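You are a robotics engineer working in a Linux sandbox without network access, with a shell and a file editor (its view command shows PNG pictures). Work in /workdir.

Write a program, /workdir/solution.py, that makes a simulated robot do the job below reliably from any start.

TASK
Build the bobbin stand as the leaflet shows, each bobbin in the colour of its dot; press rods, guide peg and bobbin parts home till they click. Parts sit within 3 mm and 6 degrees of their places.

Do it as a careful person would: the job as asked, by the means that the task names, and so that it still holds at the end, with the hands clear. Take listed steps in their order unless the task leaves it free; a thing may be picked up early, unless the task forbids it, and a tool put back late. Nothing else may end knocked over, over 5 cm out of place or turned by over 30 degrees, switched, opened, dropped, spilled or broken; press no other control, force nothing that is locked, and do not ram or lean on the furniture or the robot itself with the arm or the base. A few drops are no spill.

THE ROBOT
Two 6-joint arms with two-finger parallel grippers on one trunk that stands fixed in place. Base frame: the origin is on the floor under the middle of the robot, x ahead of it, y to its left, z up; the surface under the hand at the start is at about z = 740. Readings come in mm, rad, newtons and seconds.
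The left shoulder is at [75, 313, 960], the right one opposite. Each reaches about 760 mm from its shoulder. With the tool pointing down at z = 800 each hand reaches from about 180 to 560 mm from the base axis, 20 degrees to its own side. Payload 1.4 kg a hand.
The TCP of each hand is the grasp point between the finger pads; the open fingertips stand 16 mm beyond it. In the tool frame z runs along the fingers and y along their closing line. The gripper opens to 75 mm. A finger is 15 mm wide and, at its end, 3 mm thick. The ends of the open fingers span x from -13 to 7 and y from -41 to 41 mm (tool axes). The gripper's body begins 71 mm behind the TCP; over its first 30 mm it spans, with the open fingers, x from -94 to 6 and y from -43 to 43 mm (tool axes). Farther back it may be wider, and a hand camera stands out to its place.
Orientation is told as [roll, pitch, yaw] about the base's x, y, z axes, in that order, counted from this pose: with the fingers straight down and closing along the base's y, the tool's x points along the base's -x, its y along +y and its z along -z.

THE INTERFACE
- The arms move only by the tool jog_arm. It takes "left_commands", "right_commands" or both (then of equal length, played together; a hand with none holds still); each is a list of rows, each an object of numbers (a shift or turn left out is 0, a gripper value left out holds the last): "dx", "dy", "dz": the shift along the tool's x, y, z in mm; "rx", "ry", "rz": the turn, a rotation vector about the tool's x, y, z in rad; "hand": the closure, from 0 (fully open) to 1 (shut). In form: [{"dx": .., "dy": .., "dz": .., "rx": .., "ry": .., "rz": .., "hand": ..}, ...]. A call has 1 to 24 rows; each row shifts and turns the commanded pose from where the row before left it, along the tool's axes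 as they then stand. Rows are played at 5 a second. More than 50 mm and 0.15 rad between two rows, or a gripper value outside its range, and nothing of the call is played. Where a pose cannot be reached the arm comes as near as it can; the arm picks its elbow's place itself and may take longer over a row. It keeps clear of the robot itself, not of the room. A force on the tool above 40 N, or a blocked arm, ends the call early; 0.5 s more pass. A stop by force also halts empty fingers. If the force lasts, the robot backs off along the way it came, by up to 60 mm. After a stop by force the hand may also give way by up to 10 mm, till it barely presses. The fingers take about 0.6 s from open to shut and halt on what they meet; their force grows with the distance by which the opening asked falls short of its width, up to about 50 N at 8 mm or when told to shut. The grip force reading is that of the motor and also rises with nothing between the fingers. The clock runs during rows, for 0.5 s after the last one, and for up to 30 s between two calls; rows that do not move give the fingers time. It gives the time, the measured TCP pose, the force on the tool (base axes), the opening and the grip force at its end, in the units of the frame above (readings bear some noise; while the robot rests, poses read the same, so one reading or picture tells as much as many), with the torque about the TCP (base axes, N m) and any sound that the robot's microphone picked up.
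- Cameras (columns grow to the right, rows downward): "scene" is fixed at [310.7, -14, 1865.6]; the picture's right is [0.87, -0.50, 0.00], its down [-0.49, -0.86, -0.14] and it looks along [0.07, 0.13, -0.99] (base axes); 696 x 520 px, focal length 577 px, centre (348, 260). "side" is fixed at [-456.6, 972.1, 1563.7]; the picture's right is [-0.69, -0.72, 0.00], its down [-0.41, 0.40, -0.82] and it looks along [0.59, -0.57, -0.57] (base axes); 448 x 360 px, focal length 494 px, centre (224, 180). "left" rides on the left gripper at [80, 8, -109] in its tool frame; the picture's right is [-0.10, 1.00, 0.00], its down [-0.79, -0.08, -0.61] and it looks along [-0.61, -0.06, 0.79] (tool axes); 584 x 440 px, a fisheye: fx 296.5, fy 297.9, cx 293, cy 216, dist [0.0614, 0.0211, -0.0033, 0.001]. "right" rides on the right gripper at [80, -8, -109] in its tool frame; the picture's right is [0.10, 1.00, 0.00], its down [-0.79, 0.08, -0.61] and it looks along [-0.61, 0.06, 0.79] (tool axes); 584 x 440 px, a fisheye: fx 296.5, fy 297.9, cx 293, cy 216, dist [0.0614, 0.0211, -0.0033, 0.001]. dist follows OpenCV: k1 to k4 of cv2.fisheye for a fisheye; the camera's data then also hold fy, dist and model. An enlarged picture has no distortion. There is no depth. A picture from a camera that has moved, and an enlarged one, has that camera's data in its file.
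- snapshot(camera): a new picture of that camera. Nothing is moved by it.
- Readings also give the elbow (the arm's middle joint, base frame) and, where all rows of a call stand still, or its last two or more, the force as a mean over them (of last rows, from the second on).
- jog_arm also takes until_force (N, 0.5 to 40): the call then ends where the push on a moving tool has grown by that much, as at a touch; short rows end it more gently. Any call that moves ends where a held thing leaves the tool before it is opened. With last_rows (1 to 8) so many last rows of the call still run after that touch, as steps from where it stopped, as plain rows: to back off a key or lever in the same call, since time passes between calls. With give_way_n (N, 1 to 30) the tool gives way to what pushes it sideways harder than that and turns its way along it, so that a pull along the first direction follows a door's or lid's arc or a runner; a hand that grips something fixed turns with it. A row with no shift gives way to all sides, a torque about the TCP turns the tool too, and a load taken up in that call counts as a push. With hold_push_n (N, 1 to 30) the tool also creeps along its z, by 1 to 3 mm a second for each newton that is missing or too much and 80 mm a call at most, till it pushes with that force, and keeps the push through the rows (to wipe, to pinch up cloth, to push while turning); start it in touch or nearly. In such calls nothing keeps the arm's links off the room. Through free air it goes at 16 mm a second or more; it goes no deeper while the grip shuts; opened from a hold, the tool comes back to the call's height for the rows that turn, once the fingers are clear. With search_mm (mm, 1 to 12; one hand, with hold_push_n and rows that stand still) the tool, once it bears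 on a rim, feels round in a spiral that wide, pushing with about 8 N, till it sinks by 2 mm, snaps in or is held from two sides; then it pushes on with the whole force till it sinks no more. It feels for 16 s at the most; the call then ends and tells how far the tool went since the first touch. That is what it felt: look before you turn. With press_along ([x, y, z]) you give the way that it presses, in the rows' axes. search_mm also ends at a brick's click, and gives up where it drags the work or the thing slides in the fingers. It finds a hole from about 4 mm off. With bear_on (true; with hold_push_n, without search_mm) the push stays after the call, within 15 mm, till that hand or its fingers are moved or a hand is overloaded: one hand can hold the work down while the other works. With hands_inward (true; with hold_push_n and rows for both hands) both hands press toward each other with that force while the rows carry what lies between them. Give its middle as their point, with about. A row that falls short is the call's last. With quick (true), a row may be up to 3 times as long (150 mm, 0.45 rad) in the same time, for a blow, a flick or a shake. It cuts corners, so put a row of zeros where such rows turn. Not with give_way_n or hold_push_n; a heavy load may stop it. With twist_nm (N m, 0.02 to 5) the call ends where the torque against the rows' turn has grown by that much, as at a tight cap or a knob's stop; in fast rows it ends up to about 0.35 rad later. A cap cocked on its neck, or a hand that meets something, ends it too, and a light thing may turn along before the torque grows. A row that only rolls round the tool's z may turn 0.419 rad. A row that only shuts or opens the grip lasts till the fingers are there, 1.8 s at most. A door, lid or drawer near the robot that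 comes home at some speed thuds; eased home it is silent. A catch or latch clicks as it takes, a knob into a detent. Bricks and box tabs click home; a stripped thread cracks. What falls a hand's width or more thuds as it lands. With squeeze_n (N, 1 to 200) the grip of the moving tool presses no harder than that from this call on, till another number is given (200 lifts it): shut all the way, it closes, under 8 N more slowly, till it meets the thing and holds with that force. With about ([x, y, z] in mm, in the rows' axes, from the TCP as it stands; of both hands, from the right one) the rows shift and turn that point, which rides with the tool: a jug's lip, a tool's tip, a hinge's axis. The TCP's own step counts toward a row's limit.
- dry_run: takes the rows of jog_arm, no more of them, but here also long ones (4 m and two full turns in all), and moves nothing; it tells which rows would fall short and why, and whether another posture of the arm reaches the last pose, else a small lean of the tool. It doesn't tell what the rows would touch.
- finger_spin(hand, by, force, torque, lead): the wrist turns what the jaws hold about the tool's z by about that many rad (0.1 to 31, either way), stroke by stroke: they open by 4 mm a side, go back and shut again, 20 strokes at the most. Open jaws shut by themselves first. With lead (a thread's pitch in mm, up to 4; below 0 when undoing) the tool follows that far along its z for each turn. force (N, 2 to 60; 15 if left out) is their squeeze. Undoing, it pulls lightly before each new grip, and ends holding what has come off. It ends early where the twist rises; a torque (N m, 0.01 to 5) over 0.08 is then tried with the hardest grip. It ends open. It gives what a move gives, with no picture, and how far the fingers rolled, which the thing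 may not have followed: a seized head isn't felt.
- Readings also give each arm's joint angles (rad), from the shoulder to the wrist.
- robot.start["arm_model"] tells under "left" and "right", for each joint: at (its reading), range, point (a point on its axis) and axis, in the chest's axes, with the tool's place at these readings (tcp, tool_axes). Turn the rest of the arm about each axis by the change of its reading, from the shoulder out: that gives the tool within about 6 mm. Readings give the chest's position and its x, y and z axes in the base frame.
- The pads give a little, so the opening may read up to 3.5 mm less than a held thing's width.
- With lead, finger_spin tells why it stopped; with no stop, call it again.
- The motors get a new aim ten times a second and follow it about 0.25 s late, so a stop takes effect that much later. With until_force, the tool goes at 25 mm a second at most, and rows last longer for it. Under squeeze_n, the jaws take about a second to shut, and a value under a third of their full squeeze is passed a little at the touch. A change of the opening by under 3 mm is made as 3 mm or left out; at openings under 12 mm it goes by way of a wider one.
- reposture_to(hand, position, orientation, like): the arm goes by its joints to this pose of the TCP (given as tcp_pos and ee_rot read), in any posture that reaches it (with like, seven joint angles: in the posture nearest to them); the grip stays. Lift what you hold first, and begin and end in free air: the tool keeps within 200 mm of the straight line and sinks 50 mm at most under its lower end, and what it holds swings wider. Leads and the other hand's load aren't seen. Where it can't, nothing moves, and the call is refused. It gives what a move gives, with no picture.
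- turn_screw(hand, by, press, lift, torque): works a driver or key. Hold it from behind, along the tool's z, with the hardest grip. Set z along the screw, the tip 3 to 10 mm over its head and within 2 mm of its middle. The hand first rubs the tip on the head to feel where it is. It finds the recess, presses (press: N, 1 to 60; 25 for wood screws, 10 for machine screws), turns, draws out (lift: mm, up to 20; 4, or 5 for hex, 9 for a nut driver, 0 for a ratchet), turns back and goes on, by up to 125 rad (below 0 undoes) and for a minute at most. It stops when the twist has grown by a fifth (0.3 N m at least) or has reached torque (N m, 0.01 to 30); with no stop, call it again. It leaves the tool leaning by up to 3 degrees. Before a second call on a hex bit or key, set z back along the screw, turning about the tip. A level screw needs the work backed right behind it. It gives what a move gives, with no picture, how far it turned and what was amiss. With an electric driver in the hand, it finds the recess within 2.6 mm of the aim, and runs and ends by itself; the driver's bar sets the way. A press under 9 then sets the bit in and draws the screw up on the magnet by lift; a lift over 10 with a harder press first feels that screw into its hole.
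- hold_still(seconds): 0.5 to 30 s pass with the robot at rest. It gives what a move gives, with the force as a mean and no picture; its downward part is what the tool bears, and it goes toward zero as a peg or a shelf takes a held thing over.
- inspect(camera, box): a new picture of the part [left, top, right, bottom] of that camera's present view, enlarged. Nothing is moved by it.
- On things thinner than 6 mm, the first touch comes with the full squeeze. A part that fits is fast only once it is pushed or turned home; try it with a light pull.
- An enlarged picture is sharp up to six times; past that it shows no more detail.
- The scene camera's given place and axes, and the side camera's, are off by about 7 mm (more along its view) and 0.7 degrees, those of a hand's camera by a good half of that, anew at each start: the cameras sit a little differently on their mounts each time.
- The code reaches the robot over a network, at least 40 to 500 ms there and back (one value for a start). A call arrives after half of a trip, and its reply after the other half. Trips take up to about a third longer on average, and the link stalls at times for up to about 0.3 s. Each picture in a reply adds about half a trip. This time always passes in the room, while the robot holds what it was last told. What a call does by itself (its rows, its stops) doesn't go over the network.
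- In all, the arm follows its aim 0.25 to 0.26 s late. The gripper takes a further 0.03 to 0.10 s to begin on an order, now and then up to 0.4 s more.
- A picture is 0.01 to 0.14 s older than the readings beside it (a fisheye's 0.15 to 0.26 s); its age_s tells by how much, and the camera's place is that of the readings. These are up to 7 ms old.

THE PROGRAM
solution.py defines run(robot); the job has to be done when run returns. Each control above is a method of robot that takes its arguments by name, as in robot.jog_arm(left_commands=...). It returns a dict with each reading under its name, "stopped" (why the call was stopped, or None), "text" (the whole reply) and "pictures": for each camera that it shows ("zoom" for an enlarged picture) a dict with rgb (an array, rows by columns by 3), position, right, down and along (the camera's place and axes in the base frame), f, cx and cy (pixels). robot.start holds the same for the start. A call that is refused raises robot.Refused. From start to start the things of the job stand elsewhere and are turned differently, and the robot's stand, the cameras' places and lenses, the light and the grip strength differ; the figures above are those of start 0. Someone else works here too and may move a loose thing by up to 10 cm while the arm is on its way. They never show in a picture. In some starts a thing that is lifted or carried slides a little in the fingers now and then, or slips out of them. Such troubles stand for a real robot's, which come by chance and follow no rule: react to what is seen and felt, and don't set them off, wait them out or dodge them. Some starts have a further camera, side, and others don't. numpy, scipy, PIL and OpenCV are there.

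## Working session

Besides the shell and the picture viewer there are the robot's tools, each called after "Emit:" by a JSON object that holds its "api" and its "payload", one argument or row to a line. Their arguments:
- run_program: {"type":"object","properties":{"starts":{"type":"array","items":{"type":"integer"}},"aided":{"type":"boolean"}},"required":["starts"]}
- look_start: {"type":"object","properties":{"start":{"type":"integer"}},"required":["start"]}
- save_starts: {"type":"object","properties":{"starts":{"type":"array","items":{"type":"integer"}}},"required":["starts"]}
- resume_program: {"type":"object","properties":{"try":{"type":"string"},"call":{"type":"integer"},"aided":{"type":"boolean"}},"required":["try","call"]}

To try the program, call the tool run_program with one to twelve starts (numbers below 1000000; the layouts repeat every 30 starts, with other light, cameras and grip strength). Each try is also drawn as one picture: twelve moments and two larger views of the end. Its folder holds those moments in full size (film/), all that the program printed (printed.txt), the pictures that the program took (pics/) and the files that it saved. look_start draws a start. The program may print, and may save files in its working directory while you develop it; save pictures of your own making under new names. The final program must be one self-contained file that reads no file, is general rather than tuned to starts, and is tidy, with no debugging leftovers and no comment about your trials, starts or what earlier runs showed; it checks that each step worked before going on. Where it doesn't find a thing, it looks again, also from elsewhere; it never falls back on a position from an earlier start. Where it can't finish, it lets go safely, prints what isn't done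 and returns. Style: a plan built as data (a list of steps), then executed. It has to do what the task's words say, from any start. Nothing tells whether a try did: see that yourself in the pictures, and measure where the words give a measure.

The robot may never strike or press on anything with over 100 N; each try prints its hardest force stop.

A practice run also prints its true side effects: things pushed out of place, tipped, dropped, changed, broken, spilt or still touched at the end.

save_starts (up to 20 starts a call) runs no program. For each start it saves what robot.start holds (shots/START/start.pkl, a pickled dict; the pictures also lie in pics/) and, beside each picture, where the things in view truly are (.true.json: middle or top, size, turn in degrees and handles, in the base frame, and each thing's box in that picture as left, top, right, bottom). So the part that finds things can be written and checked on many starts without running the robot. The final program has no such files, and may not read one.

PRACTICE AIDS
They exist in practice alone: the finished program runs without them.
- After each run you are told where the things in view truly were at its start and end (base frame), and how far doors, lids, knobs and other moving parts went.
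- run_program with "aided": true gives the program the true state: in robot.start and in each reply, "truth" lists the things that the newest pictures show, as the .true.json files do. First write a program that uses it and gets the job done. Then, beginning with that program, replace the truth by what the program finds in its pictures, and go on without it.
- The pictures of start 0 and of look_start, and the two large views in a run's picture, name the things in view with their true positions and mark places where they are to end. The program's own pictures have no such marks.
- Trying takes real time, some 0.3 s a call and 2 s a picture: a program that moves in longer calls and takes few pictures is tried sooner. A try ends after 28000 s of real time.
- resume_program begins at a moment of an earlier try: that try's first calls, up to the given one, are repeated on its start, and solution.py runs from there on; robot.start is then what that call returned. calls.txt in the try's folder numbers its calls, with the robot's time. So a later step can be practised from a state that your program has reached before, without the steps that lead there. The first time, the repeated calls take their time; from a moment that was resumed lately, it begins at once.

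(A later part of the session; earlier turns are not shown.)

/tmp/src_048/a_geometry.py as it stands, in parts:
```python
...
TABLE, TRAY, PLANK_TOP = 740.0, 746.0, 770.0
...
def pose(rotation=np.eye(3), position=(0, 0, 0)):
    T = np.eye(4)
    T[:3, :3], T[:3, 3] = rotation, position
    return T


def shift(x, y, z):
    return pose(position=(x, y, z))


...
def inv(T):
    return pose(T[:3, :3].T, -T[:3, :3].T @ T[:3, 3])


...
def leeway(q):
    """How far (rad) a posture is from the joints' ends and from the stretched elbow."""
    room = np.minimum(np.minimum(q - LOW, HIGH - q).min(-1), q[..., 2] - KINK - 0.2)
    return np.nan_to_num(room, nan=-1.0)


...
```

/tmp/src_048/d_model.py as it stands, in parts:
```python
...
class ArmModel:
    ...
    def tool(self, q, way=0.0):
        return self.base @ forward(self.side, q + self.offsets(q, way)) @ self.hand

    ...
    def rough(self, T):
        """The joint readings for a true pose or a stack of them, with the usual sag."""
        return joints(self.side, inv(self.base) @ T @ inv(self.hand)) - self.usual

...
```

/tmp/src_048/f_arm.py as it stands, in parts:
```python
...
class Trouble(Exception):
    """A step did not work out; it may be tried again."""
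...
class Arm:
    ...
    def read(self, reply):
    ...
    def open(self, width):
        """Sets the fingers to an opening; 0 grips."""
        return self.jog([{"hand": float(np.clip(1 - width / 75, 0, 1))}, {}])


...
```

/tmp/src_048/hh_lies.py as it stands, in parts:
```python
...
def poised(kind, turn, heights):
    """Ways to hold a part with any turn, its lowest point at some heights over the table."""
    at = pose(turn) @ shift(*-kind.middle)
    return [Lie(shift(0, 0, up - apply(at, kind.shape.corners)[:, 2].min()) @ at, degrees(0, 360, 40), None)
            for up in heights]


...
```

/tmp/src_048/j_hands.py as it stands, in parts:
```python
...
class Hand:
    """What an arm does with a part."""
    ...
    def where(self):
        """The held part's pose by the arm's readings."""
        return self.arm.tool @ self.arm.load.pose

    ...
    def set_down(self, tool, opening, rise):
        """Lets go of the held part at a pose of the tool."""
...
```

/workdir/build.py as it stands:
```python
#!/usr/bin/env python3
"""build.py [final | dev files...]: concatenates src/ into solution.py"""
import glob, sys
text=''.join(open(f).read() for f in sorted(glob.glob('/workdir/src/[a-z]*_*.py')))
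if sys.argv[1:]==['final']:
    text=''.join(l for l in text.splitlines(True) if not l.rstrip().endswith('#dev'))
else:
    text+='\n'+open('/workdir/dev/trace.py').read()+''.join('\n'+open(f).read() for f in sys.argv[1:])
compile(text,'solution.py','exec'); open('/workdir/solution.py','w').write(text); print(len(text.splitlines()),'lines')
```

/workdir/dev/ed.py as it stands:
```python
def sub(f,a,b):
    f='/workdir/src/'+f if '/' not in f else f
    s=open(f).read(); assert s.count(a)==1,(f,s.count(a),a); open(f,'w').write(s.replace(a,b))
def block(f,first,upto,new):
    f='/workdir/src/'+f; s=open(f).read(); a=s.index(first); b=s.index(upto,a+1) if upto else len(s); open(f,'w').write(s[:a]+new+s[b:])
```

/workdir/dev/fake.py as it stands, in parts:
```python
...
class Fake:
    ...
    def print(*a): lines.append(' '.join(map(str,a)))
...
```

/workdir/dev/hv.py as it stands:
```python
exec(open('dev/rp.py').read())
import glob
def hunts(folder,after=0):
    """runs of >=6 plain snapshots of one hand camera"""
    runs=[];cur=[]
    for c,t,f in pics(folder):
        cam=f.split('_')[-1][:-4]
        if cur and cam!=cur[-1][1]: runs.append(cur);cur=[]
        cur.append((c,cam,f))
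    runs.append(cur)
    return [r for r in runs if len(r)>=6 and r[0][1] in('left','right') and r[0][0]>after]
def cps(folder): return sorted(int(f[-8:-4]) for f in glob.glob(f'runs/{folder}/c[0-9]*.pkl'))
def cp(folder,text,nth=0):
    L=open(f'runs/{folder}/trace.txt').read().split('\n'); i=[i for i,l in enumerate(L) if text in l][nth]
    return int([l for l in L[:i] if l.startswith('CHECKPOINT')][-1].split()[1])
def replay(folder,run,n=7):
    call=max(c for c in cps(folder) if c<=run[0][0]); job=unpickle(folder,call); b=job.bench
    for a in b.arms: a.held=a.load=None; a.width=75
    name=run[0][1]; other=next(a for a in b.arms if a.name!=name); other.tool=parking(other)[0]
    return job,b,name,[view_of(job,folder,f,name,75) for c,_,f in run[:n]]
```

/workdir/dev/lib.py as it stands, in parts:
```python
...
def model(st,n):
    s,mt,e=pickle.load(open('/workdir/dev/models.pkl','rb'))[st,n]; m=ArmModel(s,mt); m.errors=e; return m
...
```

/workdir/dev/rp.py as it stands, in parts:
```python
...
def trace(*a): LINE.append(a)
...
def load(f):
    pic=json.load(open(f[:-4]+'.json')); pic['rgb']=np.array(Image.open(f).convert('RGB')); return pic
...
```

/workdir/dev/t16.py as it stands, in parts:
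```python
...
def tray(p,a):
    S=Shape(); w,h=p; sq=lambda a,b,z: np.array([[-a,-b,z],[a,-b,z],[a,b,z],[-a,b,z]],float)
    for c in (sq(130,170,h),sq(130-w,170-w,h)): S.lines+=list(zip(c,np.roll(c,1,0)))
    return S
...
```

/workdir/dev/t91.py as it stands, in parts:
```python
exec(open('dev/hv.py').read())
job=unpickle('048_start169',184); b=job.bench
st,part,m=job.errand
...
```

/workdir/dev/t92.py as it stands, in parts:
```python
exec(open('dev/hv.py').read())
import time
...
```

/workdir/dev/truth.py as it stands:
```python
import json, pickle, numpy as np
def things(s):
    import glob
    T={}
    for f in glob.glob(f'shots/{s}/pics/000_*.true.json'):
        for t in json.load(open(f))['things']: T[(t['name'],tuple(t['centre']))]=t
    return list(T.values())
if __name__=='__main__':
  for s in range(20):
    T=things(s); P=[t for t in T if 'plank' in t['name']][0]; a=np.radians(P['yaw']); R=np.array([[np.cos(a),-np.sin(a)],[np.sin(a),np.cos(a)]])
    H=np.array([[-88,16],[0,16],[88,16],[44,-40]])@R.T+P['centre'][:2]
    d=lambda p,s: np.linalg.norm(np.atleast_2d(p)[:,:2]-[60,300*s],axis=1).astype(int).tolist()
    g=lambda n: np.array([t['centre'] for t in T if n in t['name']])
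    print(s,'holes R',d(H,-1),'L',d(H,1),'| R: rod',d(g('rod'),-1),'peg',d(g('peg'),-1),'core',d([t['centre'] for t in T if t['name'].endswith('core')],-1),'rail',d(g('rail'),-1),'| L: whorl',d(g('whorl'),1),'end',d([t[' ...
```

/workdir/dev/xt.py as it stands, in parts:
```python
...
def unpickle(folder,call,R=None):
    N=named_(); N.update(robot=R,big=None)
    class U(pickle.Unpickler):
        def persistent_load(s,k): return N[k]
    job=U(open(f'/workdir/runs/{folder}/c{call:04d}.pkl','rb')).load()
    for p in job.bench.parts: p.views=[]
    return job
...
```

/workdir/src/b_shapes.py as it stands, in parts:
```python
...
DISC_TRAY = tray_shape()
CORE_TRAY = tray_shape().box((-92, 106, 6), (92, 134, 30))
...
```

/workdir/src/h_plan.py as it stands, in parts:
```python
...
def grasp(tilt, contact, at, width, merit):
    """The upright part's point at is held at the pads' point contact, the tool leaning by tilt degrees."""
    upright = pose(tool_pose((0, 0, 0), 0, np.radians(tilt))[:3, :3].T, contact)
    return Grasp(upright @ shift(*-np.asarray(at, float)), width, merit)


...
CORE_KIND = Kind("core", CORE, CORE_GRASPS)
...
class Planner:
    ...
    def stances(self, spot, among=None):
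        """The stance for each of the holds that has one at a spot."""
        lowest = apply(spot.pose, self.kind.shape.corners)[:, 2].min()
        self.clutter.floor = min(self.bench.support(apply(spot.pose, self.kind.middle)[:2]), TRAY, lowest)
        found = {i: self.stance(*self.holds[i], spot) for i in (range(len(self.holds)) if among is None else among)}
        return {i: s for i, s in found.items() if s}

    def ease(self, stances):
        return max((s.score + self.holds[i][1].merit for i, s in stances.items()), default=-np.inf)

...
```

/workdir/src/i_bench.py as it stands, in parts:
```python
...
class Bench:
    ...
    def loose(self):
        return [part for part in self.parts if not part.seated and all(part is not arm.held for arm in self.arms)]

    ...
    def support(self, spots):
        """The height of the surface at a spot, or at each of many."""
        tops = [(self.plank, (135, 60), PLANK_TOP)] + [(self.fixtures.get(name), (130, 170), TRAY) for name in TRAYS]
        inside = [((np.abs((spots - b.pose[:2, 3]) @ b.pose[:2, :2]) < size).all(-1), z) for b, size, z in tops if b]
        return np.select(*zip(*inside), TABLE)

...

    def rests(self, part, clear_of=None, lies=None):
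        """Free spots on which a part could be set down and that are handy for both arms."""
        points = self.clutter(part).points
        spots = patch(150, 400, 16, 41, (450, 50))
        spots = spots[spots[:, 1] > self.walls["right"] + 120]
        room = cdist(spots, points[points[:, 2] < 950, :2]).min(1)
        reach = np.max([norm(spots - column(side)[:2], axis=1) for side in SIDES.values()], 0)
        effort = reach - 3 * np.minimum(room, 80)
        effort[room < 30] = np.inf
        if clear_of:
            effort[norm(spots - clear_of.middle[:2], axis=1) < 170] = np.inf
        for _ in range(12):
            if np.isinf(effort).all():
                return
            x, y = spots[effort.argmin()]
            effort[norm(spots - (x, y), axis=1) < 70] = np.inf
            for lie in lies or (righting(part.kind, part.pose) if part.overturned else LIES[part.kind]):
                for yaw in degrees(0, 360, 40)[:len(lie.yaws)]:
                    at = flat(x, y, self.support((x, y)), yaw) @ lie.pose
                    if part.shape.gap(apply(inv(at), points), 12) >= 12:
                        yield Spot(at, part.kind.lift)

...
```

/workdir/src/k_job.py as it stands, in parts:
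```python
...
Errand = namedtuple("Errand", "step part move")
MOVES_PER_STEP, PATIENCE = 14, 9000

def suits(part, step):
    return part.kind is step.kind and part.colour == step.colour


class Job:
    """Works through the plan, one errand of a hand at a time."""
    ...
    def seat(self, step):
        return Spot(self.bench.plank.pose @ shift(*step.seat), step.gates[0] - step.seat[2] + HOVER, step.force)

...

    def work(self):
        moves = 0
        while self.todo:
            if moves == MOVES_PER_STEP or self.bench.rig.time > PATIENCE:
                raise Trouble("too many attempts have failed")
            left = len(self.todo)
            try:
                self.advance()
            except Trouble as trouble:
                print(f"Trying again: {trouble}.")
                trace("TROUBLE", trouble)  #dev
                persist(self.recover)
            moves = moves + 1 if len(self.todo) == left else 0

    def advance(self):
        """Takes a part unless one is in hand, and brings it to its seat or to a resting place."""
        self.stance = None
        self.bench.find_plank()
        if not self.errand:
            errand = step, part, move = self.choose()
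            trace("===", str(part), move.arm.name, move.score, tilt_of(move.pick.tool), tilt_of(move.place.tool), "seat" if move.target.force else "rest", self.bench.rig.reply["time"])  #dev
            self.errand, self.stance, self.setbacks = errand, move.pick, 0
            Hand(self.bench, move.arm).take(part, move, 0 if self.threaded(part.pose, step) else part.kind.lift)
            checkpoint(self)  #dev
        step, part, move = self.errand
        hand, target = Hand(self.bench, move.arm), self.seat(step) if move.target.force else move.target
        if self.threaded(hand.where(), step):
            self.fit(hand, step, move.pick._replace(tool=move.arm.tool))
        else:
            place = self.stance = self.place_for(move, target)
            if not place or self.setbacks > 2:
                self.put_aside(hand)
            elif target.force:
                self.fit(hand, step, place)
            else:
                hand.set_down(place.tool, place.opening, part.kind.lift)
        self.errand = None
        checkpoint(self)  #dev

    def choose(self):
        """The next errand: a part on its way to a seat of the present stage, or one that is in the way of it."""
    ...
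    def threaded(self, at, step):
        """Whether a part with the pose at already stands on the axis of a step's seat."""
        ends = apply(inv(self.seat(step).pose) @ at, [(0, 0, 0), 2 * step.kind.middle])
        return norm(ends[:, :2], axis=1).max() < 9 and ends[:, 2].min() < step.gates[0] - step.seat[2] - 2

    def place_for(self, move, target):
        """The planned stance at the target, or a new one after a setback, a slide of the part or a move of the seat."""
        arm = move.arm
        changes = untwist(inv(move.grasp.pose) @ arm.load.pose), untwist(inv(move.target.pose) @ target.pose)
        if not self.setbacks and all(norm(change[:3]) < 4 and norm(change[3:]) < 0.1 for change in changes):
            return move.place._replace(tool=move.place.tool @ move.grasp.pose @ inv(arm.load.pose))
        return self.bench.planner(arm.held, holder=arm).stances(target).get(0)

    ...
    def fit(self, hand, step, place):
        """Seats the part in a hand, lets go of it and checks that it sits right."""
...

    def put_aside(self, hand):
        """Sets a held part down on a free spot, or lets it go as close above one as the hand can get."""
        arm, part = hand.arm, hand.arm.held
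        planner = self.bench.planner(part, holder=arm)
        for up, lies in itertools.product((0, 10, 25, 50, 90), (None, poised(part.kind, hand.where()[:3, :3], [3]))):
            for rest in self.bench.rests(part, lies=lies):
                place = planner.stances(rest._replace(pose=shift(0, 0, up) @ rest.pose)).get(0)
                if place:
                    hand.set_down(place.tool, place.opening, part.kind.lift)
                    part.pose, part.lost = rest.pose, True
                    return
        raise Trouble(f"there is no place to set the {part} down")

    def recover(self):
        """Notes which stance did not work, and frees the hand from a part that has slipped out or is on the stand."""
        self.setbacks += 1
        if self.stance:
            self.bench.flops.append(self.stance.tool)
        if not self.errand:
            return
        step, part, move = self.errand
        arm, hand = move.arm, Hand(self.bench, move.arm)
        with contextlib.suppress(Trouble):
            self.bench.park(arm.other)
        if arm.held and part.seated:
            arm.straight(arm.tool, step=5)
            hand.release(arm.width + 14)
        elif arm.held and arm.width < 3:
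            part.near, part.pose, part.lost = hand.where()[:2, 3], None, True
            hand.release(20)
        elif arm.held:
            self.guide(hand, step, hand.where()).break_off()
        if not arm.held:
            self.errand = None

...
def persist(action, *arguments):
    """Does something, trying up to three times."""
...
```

```bash
cd /workdir && cat > /tmp/e2.py <<'EOF'
exec(open('dev/ed.py').read())
block('k_job.py','''        step, part, move = self.errand
        hand, target = Hand''','''        self.errand = None
        checkpoint''','''        step, part, move = self.errand
        hand = Hand(self.bench, move.arm)
        if self.threaded(hand.where(), step):
            self.fit(hand, step, move.pick._replace(tool=move.arm.tool))
        else:
            self.deliver(hand)
''')
sub('k_job.py','''    def place_for(self''','''    def deliver(self, hand):
        """Brings the part in a hand to where its errand leads, else to another seat that it suits, else aside."""
        planned, part, move = self.errand
        steps = sorted((s for s in self.todo if suits(part, s)), key=lambda s: s is not planned)
        for step in steps * (self.setbacks < 3):
            place = self.stance = self.place_for(move, self.seat(step) if move.target.force else move.target)
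            if place and move.target.force:
                self.errand = Errand(step, part, move)
                return self.fit(hand, step, place)
            if place:
                return hand.set_down(place.tool, place.opening, part.kind.lift)
        self.put_aside(hand)

    def place_for(self''')
block('k_job.py','''    def put_aside(self''','''    def recover''','''    def put_aside(self, hand):
        """Lays a held part on a free spot, or lets it go as close above one as the hand can get, in a tray if it can.

        It keeps the turn that it has in the hand only if it cannot be laid down from close by.
        """
        arm, part = hand.arm, hand.arm.held
        planner, as_held = self.bench.planner(part, holder=arm), poised(part.kind, hand.where()[:3, :3], [3])
        ways = [(up, lies) for ups in ((0, 10, 25), (50, 90)) for lies in (None, as_held) for up in ups]
        for up, lies in ways:
            for rest in self.bench.rests(part, lies=lies, penned=bool(up or lies)):
                place = planner.stances(rest._replace(pose=shift(0, 0, up) @ rest.pose)).get(0)
                if place:
                    hand.set_down(place.tool, place.opening, part.kind.lift)
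                    part.pose, part.lost = rest.pose, True
                    return
        raise Trouble(f"there is no place to set the {part} down")

''')
sub('i_bench.py','''    def rests(self, part, clear_of=None, lies=None):
        """Free spots on which a part could be set down and that are handy for both arms."""''','''    def rests(self, part, clear_of=None, lies=None, penned=False):
        """Free spots on which a part could be set down: handy for both arms or, if it is to be penned, in a tray."""''')
sub('i_bench.py','''        effort = reach - 3 * np.minimum(room, 80)
''','''        effort = reach - 3 * np.minimum(room, 80) + 1000 * penned * (self.support(spots) != TRAY)
''')
EOF
python /tmp/e2.py && ./build.py dev/xt.py && cat > dev/t93.py <<'EOF'
exec(open('dev/hv.py').read())
import time
np.set_printoptions(precision=2,suppress=True)
def sd(self,tool,opening,rise): 
    P=tool@self.arm.load.pose; print('set_down',P[:3,3],P[:3,2],'tool z',tool[:3,2],'support',b.support(P[:2,3]))
Hand.set_down=sd
Job.fit=lambda self,hand,step,place: print('fit',step.seat,place.score)
for folder,call in [('048_start169',184)]:
    job=unpickle(folder,call); b=job.bench
    for k,s in (('right',CORE_TRAY),('left',DISC_TRAY)): b.fixtures[k].shape=s
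    hand=Hand(b,job.errand.move.arm)
    t=time.time(); job.deliver(hand); print(time.time()-t)
    t=time.time(); job.put_aside(hand); print(time.time()-t)
EOF
python dev/t93.py
```

```text
2587 lines
fit [  0.  16. -18.] -0.019582791545716745
0.8080177307128906
set_down [ 471.02 -212.36  749.46] [-0.15  0.03  0.99] tool z [ 0.8   0.02 -0.6 ] support 746.0
0.9903900623321533
```

```bash
cd /workdir && cat >> dev/t93.py <<'EOF'
part=hand.arm.held; arm=hand.arm; pl=b.planner(part,holder=arm)
rs=list(b.rests(part,penned=True)); print(len(rs),[r.pose[:3,3].round() for r in rs[::6]])
hold=pl.holds[0][1]
for rest in rs[:5]+rs[-3:]:
    tools=shift(0,0,25)@rest.pose@part.kind.turns@inv(hold.pose); ok=(np.abs(tools[:,2,1])<0.6)&(tools[:,2,2]<0)
    q=arm.model.rough(tools[ok]); print(ok.sum(),leeway(q).max().round(2),tools[ok][leeway(q).argmax()][:3,2],pl.stances(rest._replace(pose=shift(0,0,25)@rest.pose)))
EOF
python dev/t93.py | cut -c1-400
```

```text
fit [  0.  16. -18.] -0.019582791545716745
0.7870421409606934
set_down [ 471.02 -212.36  749.46] [-0.15  0.03  0.99] tool z [ 0.8   0.02 -0.6 ] support 746.0
0.9716706275939941
48 [array([ 437., -186.,  750.]), array([287., -83., 744.]), array([243.,  38., 744.]), array([370.,  95., 744.]), array([367., -63., 744.]), array([323.,  58., 744.]), array([337., -26., 744.]), array([417.,  26., 744.])]
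14 0.28 [-0.04 -0.8  -0.6 ] {}
14 0.63 [ 0.23  0.69 -0.69] {}
14 -1.0 [-0.72 -0.01 -0.7 ] {}
14 -1.0 [ 0.68 -0.23 -0.7 ] {}
14 0.22 [-0.72  0.34 -0.61] {}
14 -0.67 [ 0.65  0.45 -0.61] {}
14 -0.05 [ 0.21  0.76 -0.61] {}
14 0.7 [-0.4   0.63 -0.66] {}
```

```bash
cd /workdir && cat > /tmp/e3.py <<'EOF'
exec(open('dev/ed.py').read())
sub('k_job.py','((0, 10, 25), (50, 90))','((0, 10, 25, 40), (60, 90))')
EOF
python /tmp/e3.py && ./build.py dev/xt.py && python dev/t93.py | head -4| cut -c1-400; grep -n "===\|TROUBLE\|^!!" runs/048_start157/trace.txt | tail -12 | cut -c1-150; grep -n "TROUBLE" runs/048_start164/trace.txt runs/048_start162/trace.txt | cut -c1-150
```

```text
2587 lines
fit [  0.  16. -18.] -0.019582791545716745
0.8159472942352295
set_down [ 437.   -185.91  790.  ] [-0.5  -0.87 -0.  ] tool z [ 0.35  0.63 -0.7 ] support 746.0
1.0645339488983154
1041:!! 1461.2 snap None
1055:=== purple core right -0.85 -28 62 seat 1488.2
1111:!! 1599.1 snap None
1119:=== orange end left -0.43 34 35 seat 1613.3
1184:!! 1732.4 snap None
1193:=== teal end left -0.14 24 25 seat 1747.8
1256:!! 1853.6 snap None
1265:=== purple end left -0.05 15 15 seat 1867.7
1316:!! 1966.8 snap None
1328:=== rail left -4.08 55 55 seat 1986.2
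1366:TROUBLE there is no room to press the rail
1370:=== rail left -0.05 15 15 seat 2066.6
runs/048_start164/trace.txt:304:TROUBLE a move was stopped: stopped in row 13 (right hand): the held thing left the tool; the commanded pose is now th
runs/048_start164/trace.txt:377:TROUBLE the purple core is not where it was
runs/048_start164/trace.txt:505:TROUBLE something is in the way of the left hand
runs/048_start162/trace.txt:183:TROUBLE the guide peg is not to be seen in the fingers
runs/048_start162/trace.txt:548:TROUBLE the rail is not where it was
```

```bash
cd /workdir && diff -r /tmp/src_048 src | head -120; sed -n 483,506p runs/048_start164/trace.txt | cut -c1-170; sed -n 160,186p runs/048_start162/trace.txt | cut -c1-190
```

```text
diff -r /tmp/src_048/b_shapes.py src/b_shapes.py
84c84
<         step = np.clip(np.ptp(self.corners, axis=0).max() / 50, 4, 7)
---
>         step = 4 if np.ptp(self.corners, axis=0).max() < 400 else 7
diff -r /tmp/src_048/h_plan.py src/h_plan.py
7c7,8
< Grasp = namedtuple("Grasp", "pose width merit")
---
> # A grasp that is not firm will do to move a part, but not to seat it.
> Grasp = namedtuple("Grasp", "pose width merit firm", defaults=(True,))
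83a85,86
> MAKESHIFTS = [grasp(t, (1, 0, 10), (x, 0, up + tip_drop(t, (1, 0, 10))), 22, -2.5 - up / 9)._replace(firm=False)
>               for t in (-35, -20, 0, 20, 45) for x in (-103, -99, 0, 99, 103) for up in (3, 9) if x or up > 3]
93c96
< RAIL_KIND = Kind("rail", RAIL, RAIL_GRASPS, ROLLED_GRASPS, spins=2, axis=EX, play=(0.05, 0.4, 0.6))
---
> RAIL_KIND = Kind("rail", RAIL, RAIL_GRASPS + MAKESHIFTS, ROLLED_GRASPS, spins=2, axis=EX, play=(0.05, 0.4, 0.6))
108c111
<         if not possible.any():
---
>         if not possible.any() or spot.force and not hold.firm:
diff -r /tmp/src_048/i_bench.py src/i_bench.py
98,99c98,99
<     def rests(self, part, clear_of=None, lies=None):
<         """Free spots on which a part could be set down and that are handy for both arms."""
---
>     def rests(self, part, clear_of=None, lies=None, penned=False):
>         """Free spots on which a part could be set down: handy for both arms or, if it is to be penned, in a tray."""
105c105
<         effort = reach - 3 * np.minimum(room, 80)
---
>         effort = reach - 3 * np.minimum(room, 80) + 1000 * penned * (self.support(spots) != TRAY)
diff -r /tmp/src_048/k_job.py src/k_job.py
69c69
<         hand, target = Hand(self.bench, move.arm), self.seat(step) if move.target.force else move.target
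---
>         hand = Hand(self.bench, move.arm)
73,79c73
<             place = self.stance = self.place_for(move, target)
<             if not place or self.setbacks > 2:
<                 self.put_aside(hand)
<             elif target.force:
<                 self.fit(hand, step, place)
<             else:
<                 hand.set_down(place.tool, place.opening, part.kind.lift)
---
>             self.deliver(hand)
124a119,131
>     def deliver(self, hand):
>         """Brings the part in a hand to where its errand leads, else to another seat that it suits, else aside."""
>         planned, part, move = self.errand
>         steps = sorted((s for s in self.todo if suits(part, s)), key=lambda s: s is not planned)
>         for step in steps * (self.setbacks < 3):
>             place = self.stance = self.place_for(move, self.seat(step) if move.target.force else move.target)
>             if place and move.target.force:
>                 self.errand = Errand(step, part, move)
>                 return self.fit(hand, step, place)
>             if place:
>                 return hand.set_down(place.tool, place.opening, part.kind.lift)
>         self.put_aside(hand)
> 
161c168,171
<         """Sets a held part down on a free spot, or lets it go as close above one as the hand can get."""
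---
>         """Lays a held part on a free spot, or lets it go as close above one as the hand can get, in a tray if it can.
> 
>         It keeps the turn that it has in the hand only if it cannot be laid down from close by.
>         """
163,165c173,176
<         planner = self.bench.planner(part, holder=arm)
<         for up, lies in itertools.product((0, 10, 25, 50, 90), (None, poised(part.kind, hand.where()[:3, :3], [3]))):
<             for rest in self.bench.rests(part, lies=lies):
---
>         planner, as_held = self.bench.planner(part, holder=arm), poised(part.kind, hand.where()[:3, :3], [3])
>         ways = [(up, lies) for ups in ((0, 10, 25, 40), (60, 90)) for lies in (None, as_held) for up in ups]
>         for up, lies in ways:
>             for rest in self.bench.rests(part, lies=lies, penned=bool(up or lies)):
CHECKPOINT 335 cpu 87
plank 1.0 122
  plank moved by 0.16
=== rod left -2.58 32 -60 seat 575.7
  followed [ -9.  18. -16.   6.  -4. -15.]
  followed [ 5.  6. -1. -6. -2.  9.]
round 0.41 86 [ 2.27 -0.38 -1.8 ]
  neighbour orange core 0.38 13
  neighbour purple core 0.66 70
sharpen rod 0.87 0.86 189 [-7.91  0.61 -2.68  0.59  1.45 -0.01]
   pic 33
settle [ 0.07 -0.74 -0.49  0.05  0.16 -0.08] 0.89
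sharpen rod 0.94 0.89 394 [ 0.17  0.54  0.8   0.06 -0.06  0.  ]
   pic 34
settle [-0.84  0.94 -1.14 -0.1  -0.4  -0.15] 1.7
settle [-0.28  0.75 -1.32  0.06 -0.02  0.12] 1.54
settle [-0.15  0.86 -1.    0.04 -0.01  0.16] 1.33
settle [ 0.03  0.29 -0.92 -0.01  0.09  0.07] 0.97
settle [0.13 0.27 4.49 0.17 0.05 0.46] 4.5
settle [ 0.11  0.34  4.76  0.02 -0.25  0.09] 4.78
settle [ 0.11  0.34  4.27 -0.01 -0.33  0.06] 4.28
settle [ 0.27  0.51  4.22  0.01 -0.33  0.09] 4.26
TROUBLE something is in the way of the left hand
plank 1.0 125
sharpen guide peg 0.86 0.9 236 [-0.69  0.3  -0.2   0.05 -0.14  0.  ]
   pic 5
settle [-0.65 -0.83  0.37  0.25 -0.07 -0.36] 1.12
settle [-0.24 -1.56  0.06  0.25 -0.03 -0.36] 1.58
settle [-1.84  0.65 -1.95 -0.02 -0.16 -0.16] 2.76
settle [-0.07  0.78 -0.48 -0.09 -0.17 -0.05] 0.92
grip 16.8 [-0.25  0.5  -0.06]
feel 0.66 76 [-0.86  0.11 -0.37  0.19  3.17  0.32]
   pic 6
CHECKPOINT 113 cpu 29
  followed [-0.  4. -5.  1.  2.  1.]
feel 0.63 79 [ 0.14  0.06 -0.34  0.34  1.28  0.41]
feel 0.63 79 [ 0.14  0.06 -0.34  0.34  1.29  0.41]
   pic 7
watch 0.7 1200 [456.18  81.45 888.49]
  followed [ 3. -6. -9. 10.  2. -4.]
measure 0.44 205 0.93 596 [ 1.4 -2.1  0.7  0.   0.2 -0.1] [-0.1  0.1  0.4 -0.   0.1  0.2]
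   pic 8
feel 0.62 79 [ 0.03 -0.01 -0.01  0.02  0.03  0.01]
feel 0.63 79 [ 0.03 -0.01 -0.    0.02  0.03  0.01]
   pic 9
measure 0.43 205 0.93 597 [ 1.5 -2.1  0.7  0.   0.2 -0.1] [-0.1  0.2  0.4 -0.   0.   0.1]
   pic 10
TROUBLE the guide peg is not to be seen in the fingers
  followed [-3.  4.  8. -3. -3.  1.]
plank 0.99 184
  plank moved by 0.18
```

```bash
cd /workdir && cat dev/xt.py && cat > /tmp/e4.py <<'EOF'
exec(open('dev/ed.py').read())
sub('k_job.py','MOVES_PER_STEP, PATIENCE = 14, 9000','MOVES_PER_STEP, SECONDS_PER_STEP = 14, 2000')
block('k_job.py','''    def work(self):''','''    def advance''','''    def work(self):
        """Runs errands until all steps are done, or until one of them has taken too many or too long."""
        while self.todo:
            left, deadline = len(self.todo), self.bench.rig.time + SECONDS_PER_STEP
            for _ in range(MOVES_PER_STEP):
                try:
                    self.advance()
                except Trouble as trouble:
                    print(f"Trying again: {trouble}.")
                    trace("TROUBLE", trouble)  #dev
                    persist(self.recover)
                if len(self.todo) < left or self.bench.rig.time > deadline:
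                    break
            if len(self.todo) == left:
                raise Trouble("too many attempts have failed")

''')
EOF
python /tmp/e4.py && ./build.py dev/xt.py && cat > dev/t94.py <<'EOF'
exec(open('dev/hv.py').read())
import re
for folder in sys.argv[1:]:
    L=open(f'runs/{folder}/trace.txt').read().split('\n')
    for name in ('=== guide peg','=== rail','core'):
        i=next((i for i,l in enumerate(L) if l.startswith('===') and name in l),None)
        if i is None: continue
        call=int([l for l in L[:i] if l.startswith('CHECKPOINT')][-1].split()[1])
        job=unpickle(folder,call); b=job.bench; b.hunt=lambda *a: None; b.orient=lambda *a: None
        if name=='core':
            print(folder,'cores',[round(b.planner(p).ease(b.planner(p).stances(p.spot)),1) for p in b.loose() if p.kind is CORE_KIND and not p.lost]); continue
        try:
            st,p,m=job.choose(); r=f"{p} {m.arm.name} {m.score:.2f} {'seat' if m.target.force else 'rest'} {m.grasp.firm}"
        except Trouble as t: r=str(t)
        print(folder,L[i][:45],'->',r,flush=True)
EOF
(timeout 560 python dev/t94.py 048_start{150,152,154,157,160,161,162,164,165,166,169} > /tmp/a.txt 2>&1 &  timeout 560 python dev/t94.py 044_start{91,93,94,95,96,98,100,102,103,105,107,108} > /tmp/b.txt 2>&1; wait); cat /tmp/a.txt /tmp/b.txt | cut -c5-130
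```

```text
CALLS=[0]
def tilt_of(T): return round(np.degrees(np.arctan2(-T[2,0],-T[2,2])))
class Counted:
    def __init__(s,r): s.r=r; s.Refused=r.Refused; s.start=dict(r.start)
    def __getattr__(s,k):
        def f(**a):
            CALLS[0]+=1; return getattr(s.r,k)(**a)
        return f
def named_():
    N={k:v for k,v in globals().items() if isinstance(v,(Shape,Kind)) or isinstance(v,type) and v.__module__==Shape.__module__ or v is FIXED or v is UNFIXED}
    N.update({f'PLAN{i}':s for i,s in enumerate(PLAN)}); return N
def checkpoint(job):
    ids={id(v):k for k,v in named_().items()}
    class P(pickle.Pickler):
        def persistent_id(s,o):
            if isinstance(o,Counted): return 'robot'
            if isinstance(o,np.ndarray) and o.size>100000: return 'big'
            return ids.get(id(o))
    with open(f'c{CALLS[0]:04d}.pkl','wb') as f: P(f).dump(job)
    trace('CHECKPOINT',CALLS[0],'cpu',round(time.process_time()))
def unpickle(folder,call,R=None):
    N=named_(); N.update(robot=R,big=None)
    class U(pickle.Unpickler):
        def persistent_load(s,k): return N[k]
    job=U(open(f'/workdir/runs/{folder}/c{call:04d}.pkl','rb')).load()
    for p in job.bench.parts: p.views=[]
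    return job
def restore(robot,folder,call):
    CALLS[0]=call; return unpickle(folder,call,Counted(robot))
run_=run
PATIENCE=4000
def run(robot): run_(Counted(robot))
2589 lines
start150 === guide peg right -2.78 -20 70 seat 146.4 -> guide peg right -2.42 seat True
start150 === rail left -0.24 30 30 seat 1398.9 -> rail left -0.24 seat True
start150 cores [-inf, np.float64(-0.8), -inf]
start152 === guide peg right -0.8 17 30 rest 190.2 -> the guide peg is not to be found
start152 === rail left -0.64 45 45 seat 1356.2 -> rail left -0.64 seat True
start152 cores [np.float64(-2.0), np.float64(-2.5), np.float64(-0.8)]
start154 === guide peg right -0.68 -15 -15 rest 194.2 -> guide peg right -0.68 rest True
start154 === rail right -1.85 -35 -35 seat 1716.0 -> rail right -1.85 seat True
start154 cores [np.float64(-1.3), np.float64(-1.3), np.float64(-3.4)]
start157 === guide peg right -5.35 19 15 rest 200.5 -> guide peg right -5.67 rest True
start157 === rail left -4.08 55 55 seat 1986.2 -> rail left -4.08 seat True
start157 cores [np.float64(-2.4), np.float64(-1.8), np.float64(-0.9)]
start160 === guide peg right -0.34 50 -40 seat 159.9 -> guide peg right -0.34 seat True
start160 === rail left -1.16 45 45 seat 1546.2 -> rail left -1.16 seat True
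start160 cores [np.float64(-0.9), np.float64(-0.5), np.float64(-1.1)]
start161 === guide peg right -2.28 15 15 rest 159.9 -> guide peg right -2.18 rest True
start161 === rail left -1.09 45 45 seat 1470.8 -> rail left -1.09 seat True
start161 cores [np.float64(-1.8), np.float64(-0.7), np.float64(-0.9)]
start162 === guide peg left -0.63 29 -50 seat 159.8 -> guide peg left -0.63 seat True
start162 === rail left -1.39 45 45 seat 1313.6 -> rail left -1.40 seat True
start162 cores [np.float64(-0.9), np.float64(-0.9), np.float64(-1.0)]
start164 === guide peg right -1.01 0 0 rest 162.0 -> guide peg right -1.01 rest True
start164 === rail left -0.55 45 45 seat 1639.6 -> rail left -0.55 seat True
start164 cores [np.float64(-3.0), np.float64(-1.7), np.float64(-2.2)]
start165 === guide peg right -4.74 0 0 rest 165.7 -> guide peg right -4.85 rest True
start165 === rail right -0.9 0 0 rest 1411.2 -> rail right -0.90 rest True
start165 cores [np.float64(-0.7), np.float64(-3.5), np.float64(-0.8)]
start166 === guide peg right -1.66 26 15 rest 176.3 -> guide peg right -1.79 rest True
start166 === rail left -0.53 45 45 seat 1583.2 -> rail left -0.53 seat True
start166 cores [np.float64(-0.6), np.float64(-3.1), np.float64(-2.0)]
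start169 === guide peg right -0.95 -10 -10 rest 170.7 -> guide peg right -1.04 rest True
start91 === guide peg right -3.38 40 40 rest 156.8 -> guide peg right -3.38 rest True
start91 === rail right -0.72 30 30 seat 1412.8 -> rail right -0.72 seat True
start91 cores [np.float64(-0.8), np.float64(-1.8), np.float64(-1.5)]
start93 === guide peg right -1.51 -11 0 rest 184.6 -> guide peg right -1.43 rest True
start93 === rail right -2.31 -20 -20 seat 1819.7 -> rail right -2.31 seat True
start93 cores [np.float64(-1.7), np.float64(-2.5), np.float64(-0.8)]
start94 === guide peg right -1.0 0 0 rest 173.3 -> guide peg right -1.10 rest True
start94 === rail right -1.78 -35 -35 seat 1622.9 -> rail right -1.78 seat True
start94 cores [np.float64(-1.4), np.float64(-1.7), np.float64(-3.0)]
start95 === guide peg right -3.44 30 0 rest 239.7 -> guide peg right -3.55 rest True
start95 === rail right -0.68 44 45 seat 1667.0 -> rail right -0.68 seat True
start95 cores [np.float64(-1.9), np.float64(-0.4), np.float64(-0.7)]
start96 === guide peg right -1.93 -15 -15 rest 183.9 -> guide peg right -2.13 rest True
start96 === rail right -0.93 30 30 seat 1454.9 -> rail right -0.93 seat True
start96 cores [np.float64(-0.8), np.float64(-2.5), np.float64(-1.1)]
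start98 === guide peg right -1.08 0 0 rest 153.8 -> guide peg right -1.19 rest True
start98 === rail left -0.54 45 45 seat 1295.1 -> rail left -0.54 seat True
start98 cores [np.float64(-2.3), np.float64(-0.7), np.float64(-0.4)]
start100 === guide peg right -0.34 50 -40 seat 180.9 -> guide peg right -0.34 seat True
start100 === rail left -0.94 45 45 seat 1459.0 -> rail left -0.94 seat True
start100 cores [np.float64(-0.9), np.float64(-0.5), np.float64(-1.9)]
start102 === guide peg left -0.64 30 -50 seat 166.9 -> guide peg left -0.64 seat True
start102 === rail left -0.6 45 45 seat 1229.5 -> rail left -0.60 seat True
start102 cores [np.float64(-0.9), np.float64(-1.0), np.float64(-0.9)]
start103 === guide peg right -1.15 26 15 rest 211.9 -> guide peg right -1.99 rest True
start103 === rail right -0.56 30 30 seat 1380.5 -> rail right -0.56 seat True
start103 cores [np.float64(-3.0), np.float64(-2.8), np.float64(-1.7)]
start105 === guide peg right -1.54 50 -40 seat 160.6 -> guide peg right -1.79 seat True
start105 === rail right -0.5 0 0 rest 1309.2 -> rail right -0.50 rest True
start105 cores [np.float64(-0.7), np.float64(-3.5), np.float64(-0.8)]
start107 === guide peg right -1.41 50 -40 seat 149.8 -> guide peg right -1.41 seat True
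start107 === rail right -0.46 30 30 seat 1427.3 -> rail right -0.46 seat True
start107 cores [np.float64(-1.3)]
start108 === guide peg right -1.87 15 15 rest 191.9 -> guide peg left -1.47 rest True
start108 === rail right -0.35 15 15 seat 1678.1 -> rail right -0.35 seat True
start108 cores [np.float64(-3.4), np.float64(-5.9), np.float64(-2.4)]
```

```bash
cd /workdir && sed -i '/^PATIENCE=4000/d' dev/xt.py && ./build.py dev/xt.py && grep "===" runs/048_start150/trace.txt | grep core; ls shots | tr '\n' ' '; (timeout 500 python dev/fake.py 0 > /tmp/a.txt 2>&1 & timeout 500 python dev/fake.py 9 > /tmp/b.txt 2>&1; wait); tail -25 /tmp/a.txt | cut -c1-120; tail -4 /tmp/b.txt | cut -c1-120
```

```text
2588 lines
=== orange core right -2.21 -29 62 seat 677.1
=== teal core right -2.08 -20 70 seat 782.8
=== purple core right -8.33 -35 -35 rest 895.0
=== purple core right -1.05 -20 70 seat 927.4
0 1 10 11 12 13 14 15 16 17 18 19 2 3 4 5 6 7 8 9 0 cpu 119 t 585 jogs 311 todo 0 watch 25 [-0.6 -0.4  0.4] []
9 cpu 137 t 740 jogs 388 todo 0 watch 36 [-1.2 -0.9  0.3] []
```

```bash
cd /workdir && rm -rf /tmp/src_049 && cp -r src /tmp/src_049 && ./build.py dev/xt.py
```

```text
2588 lines
```

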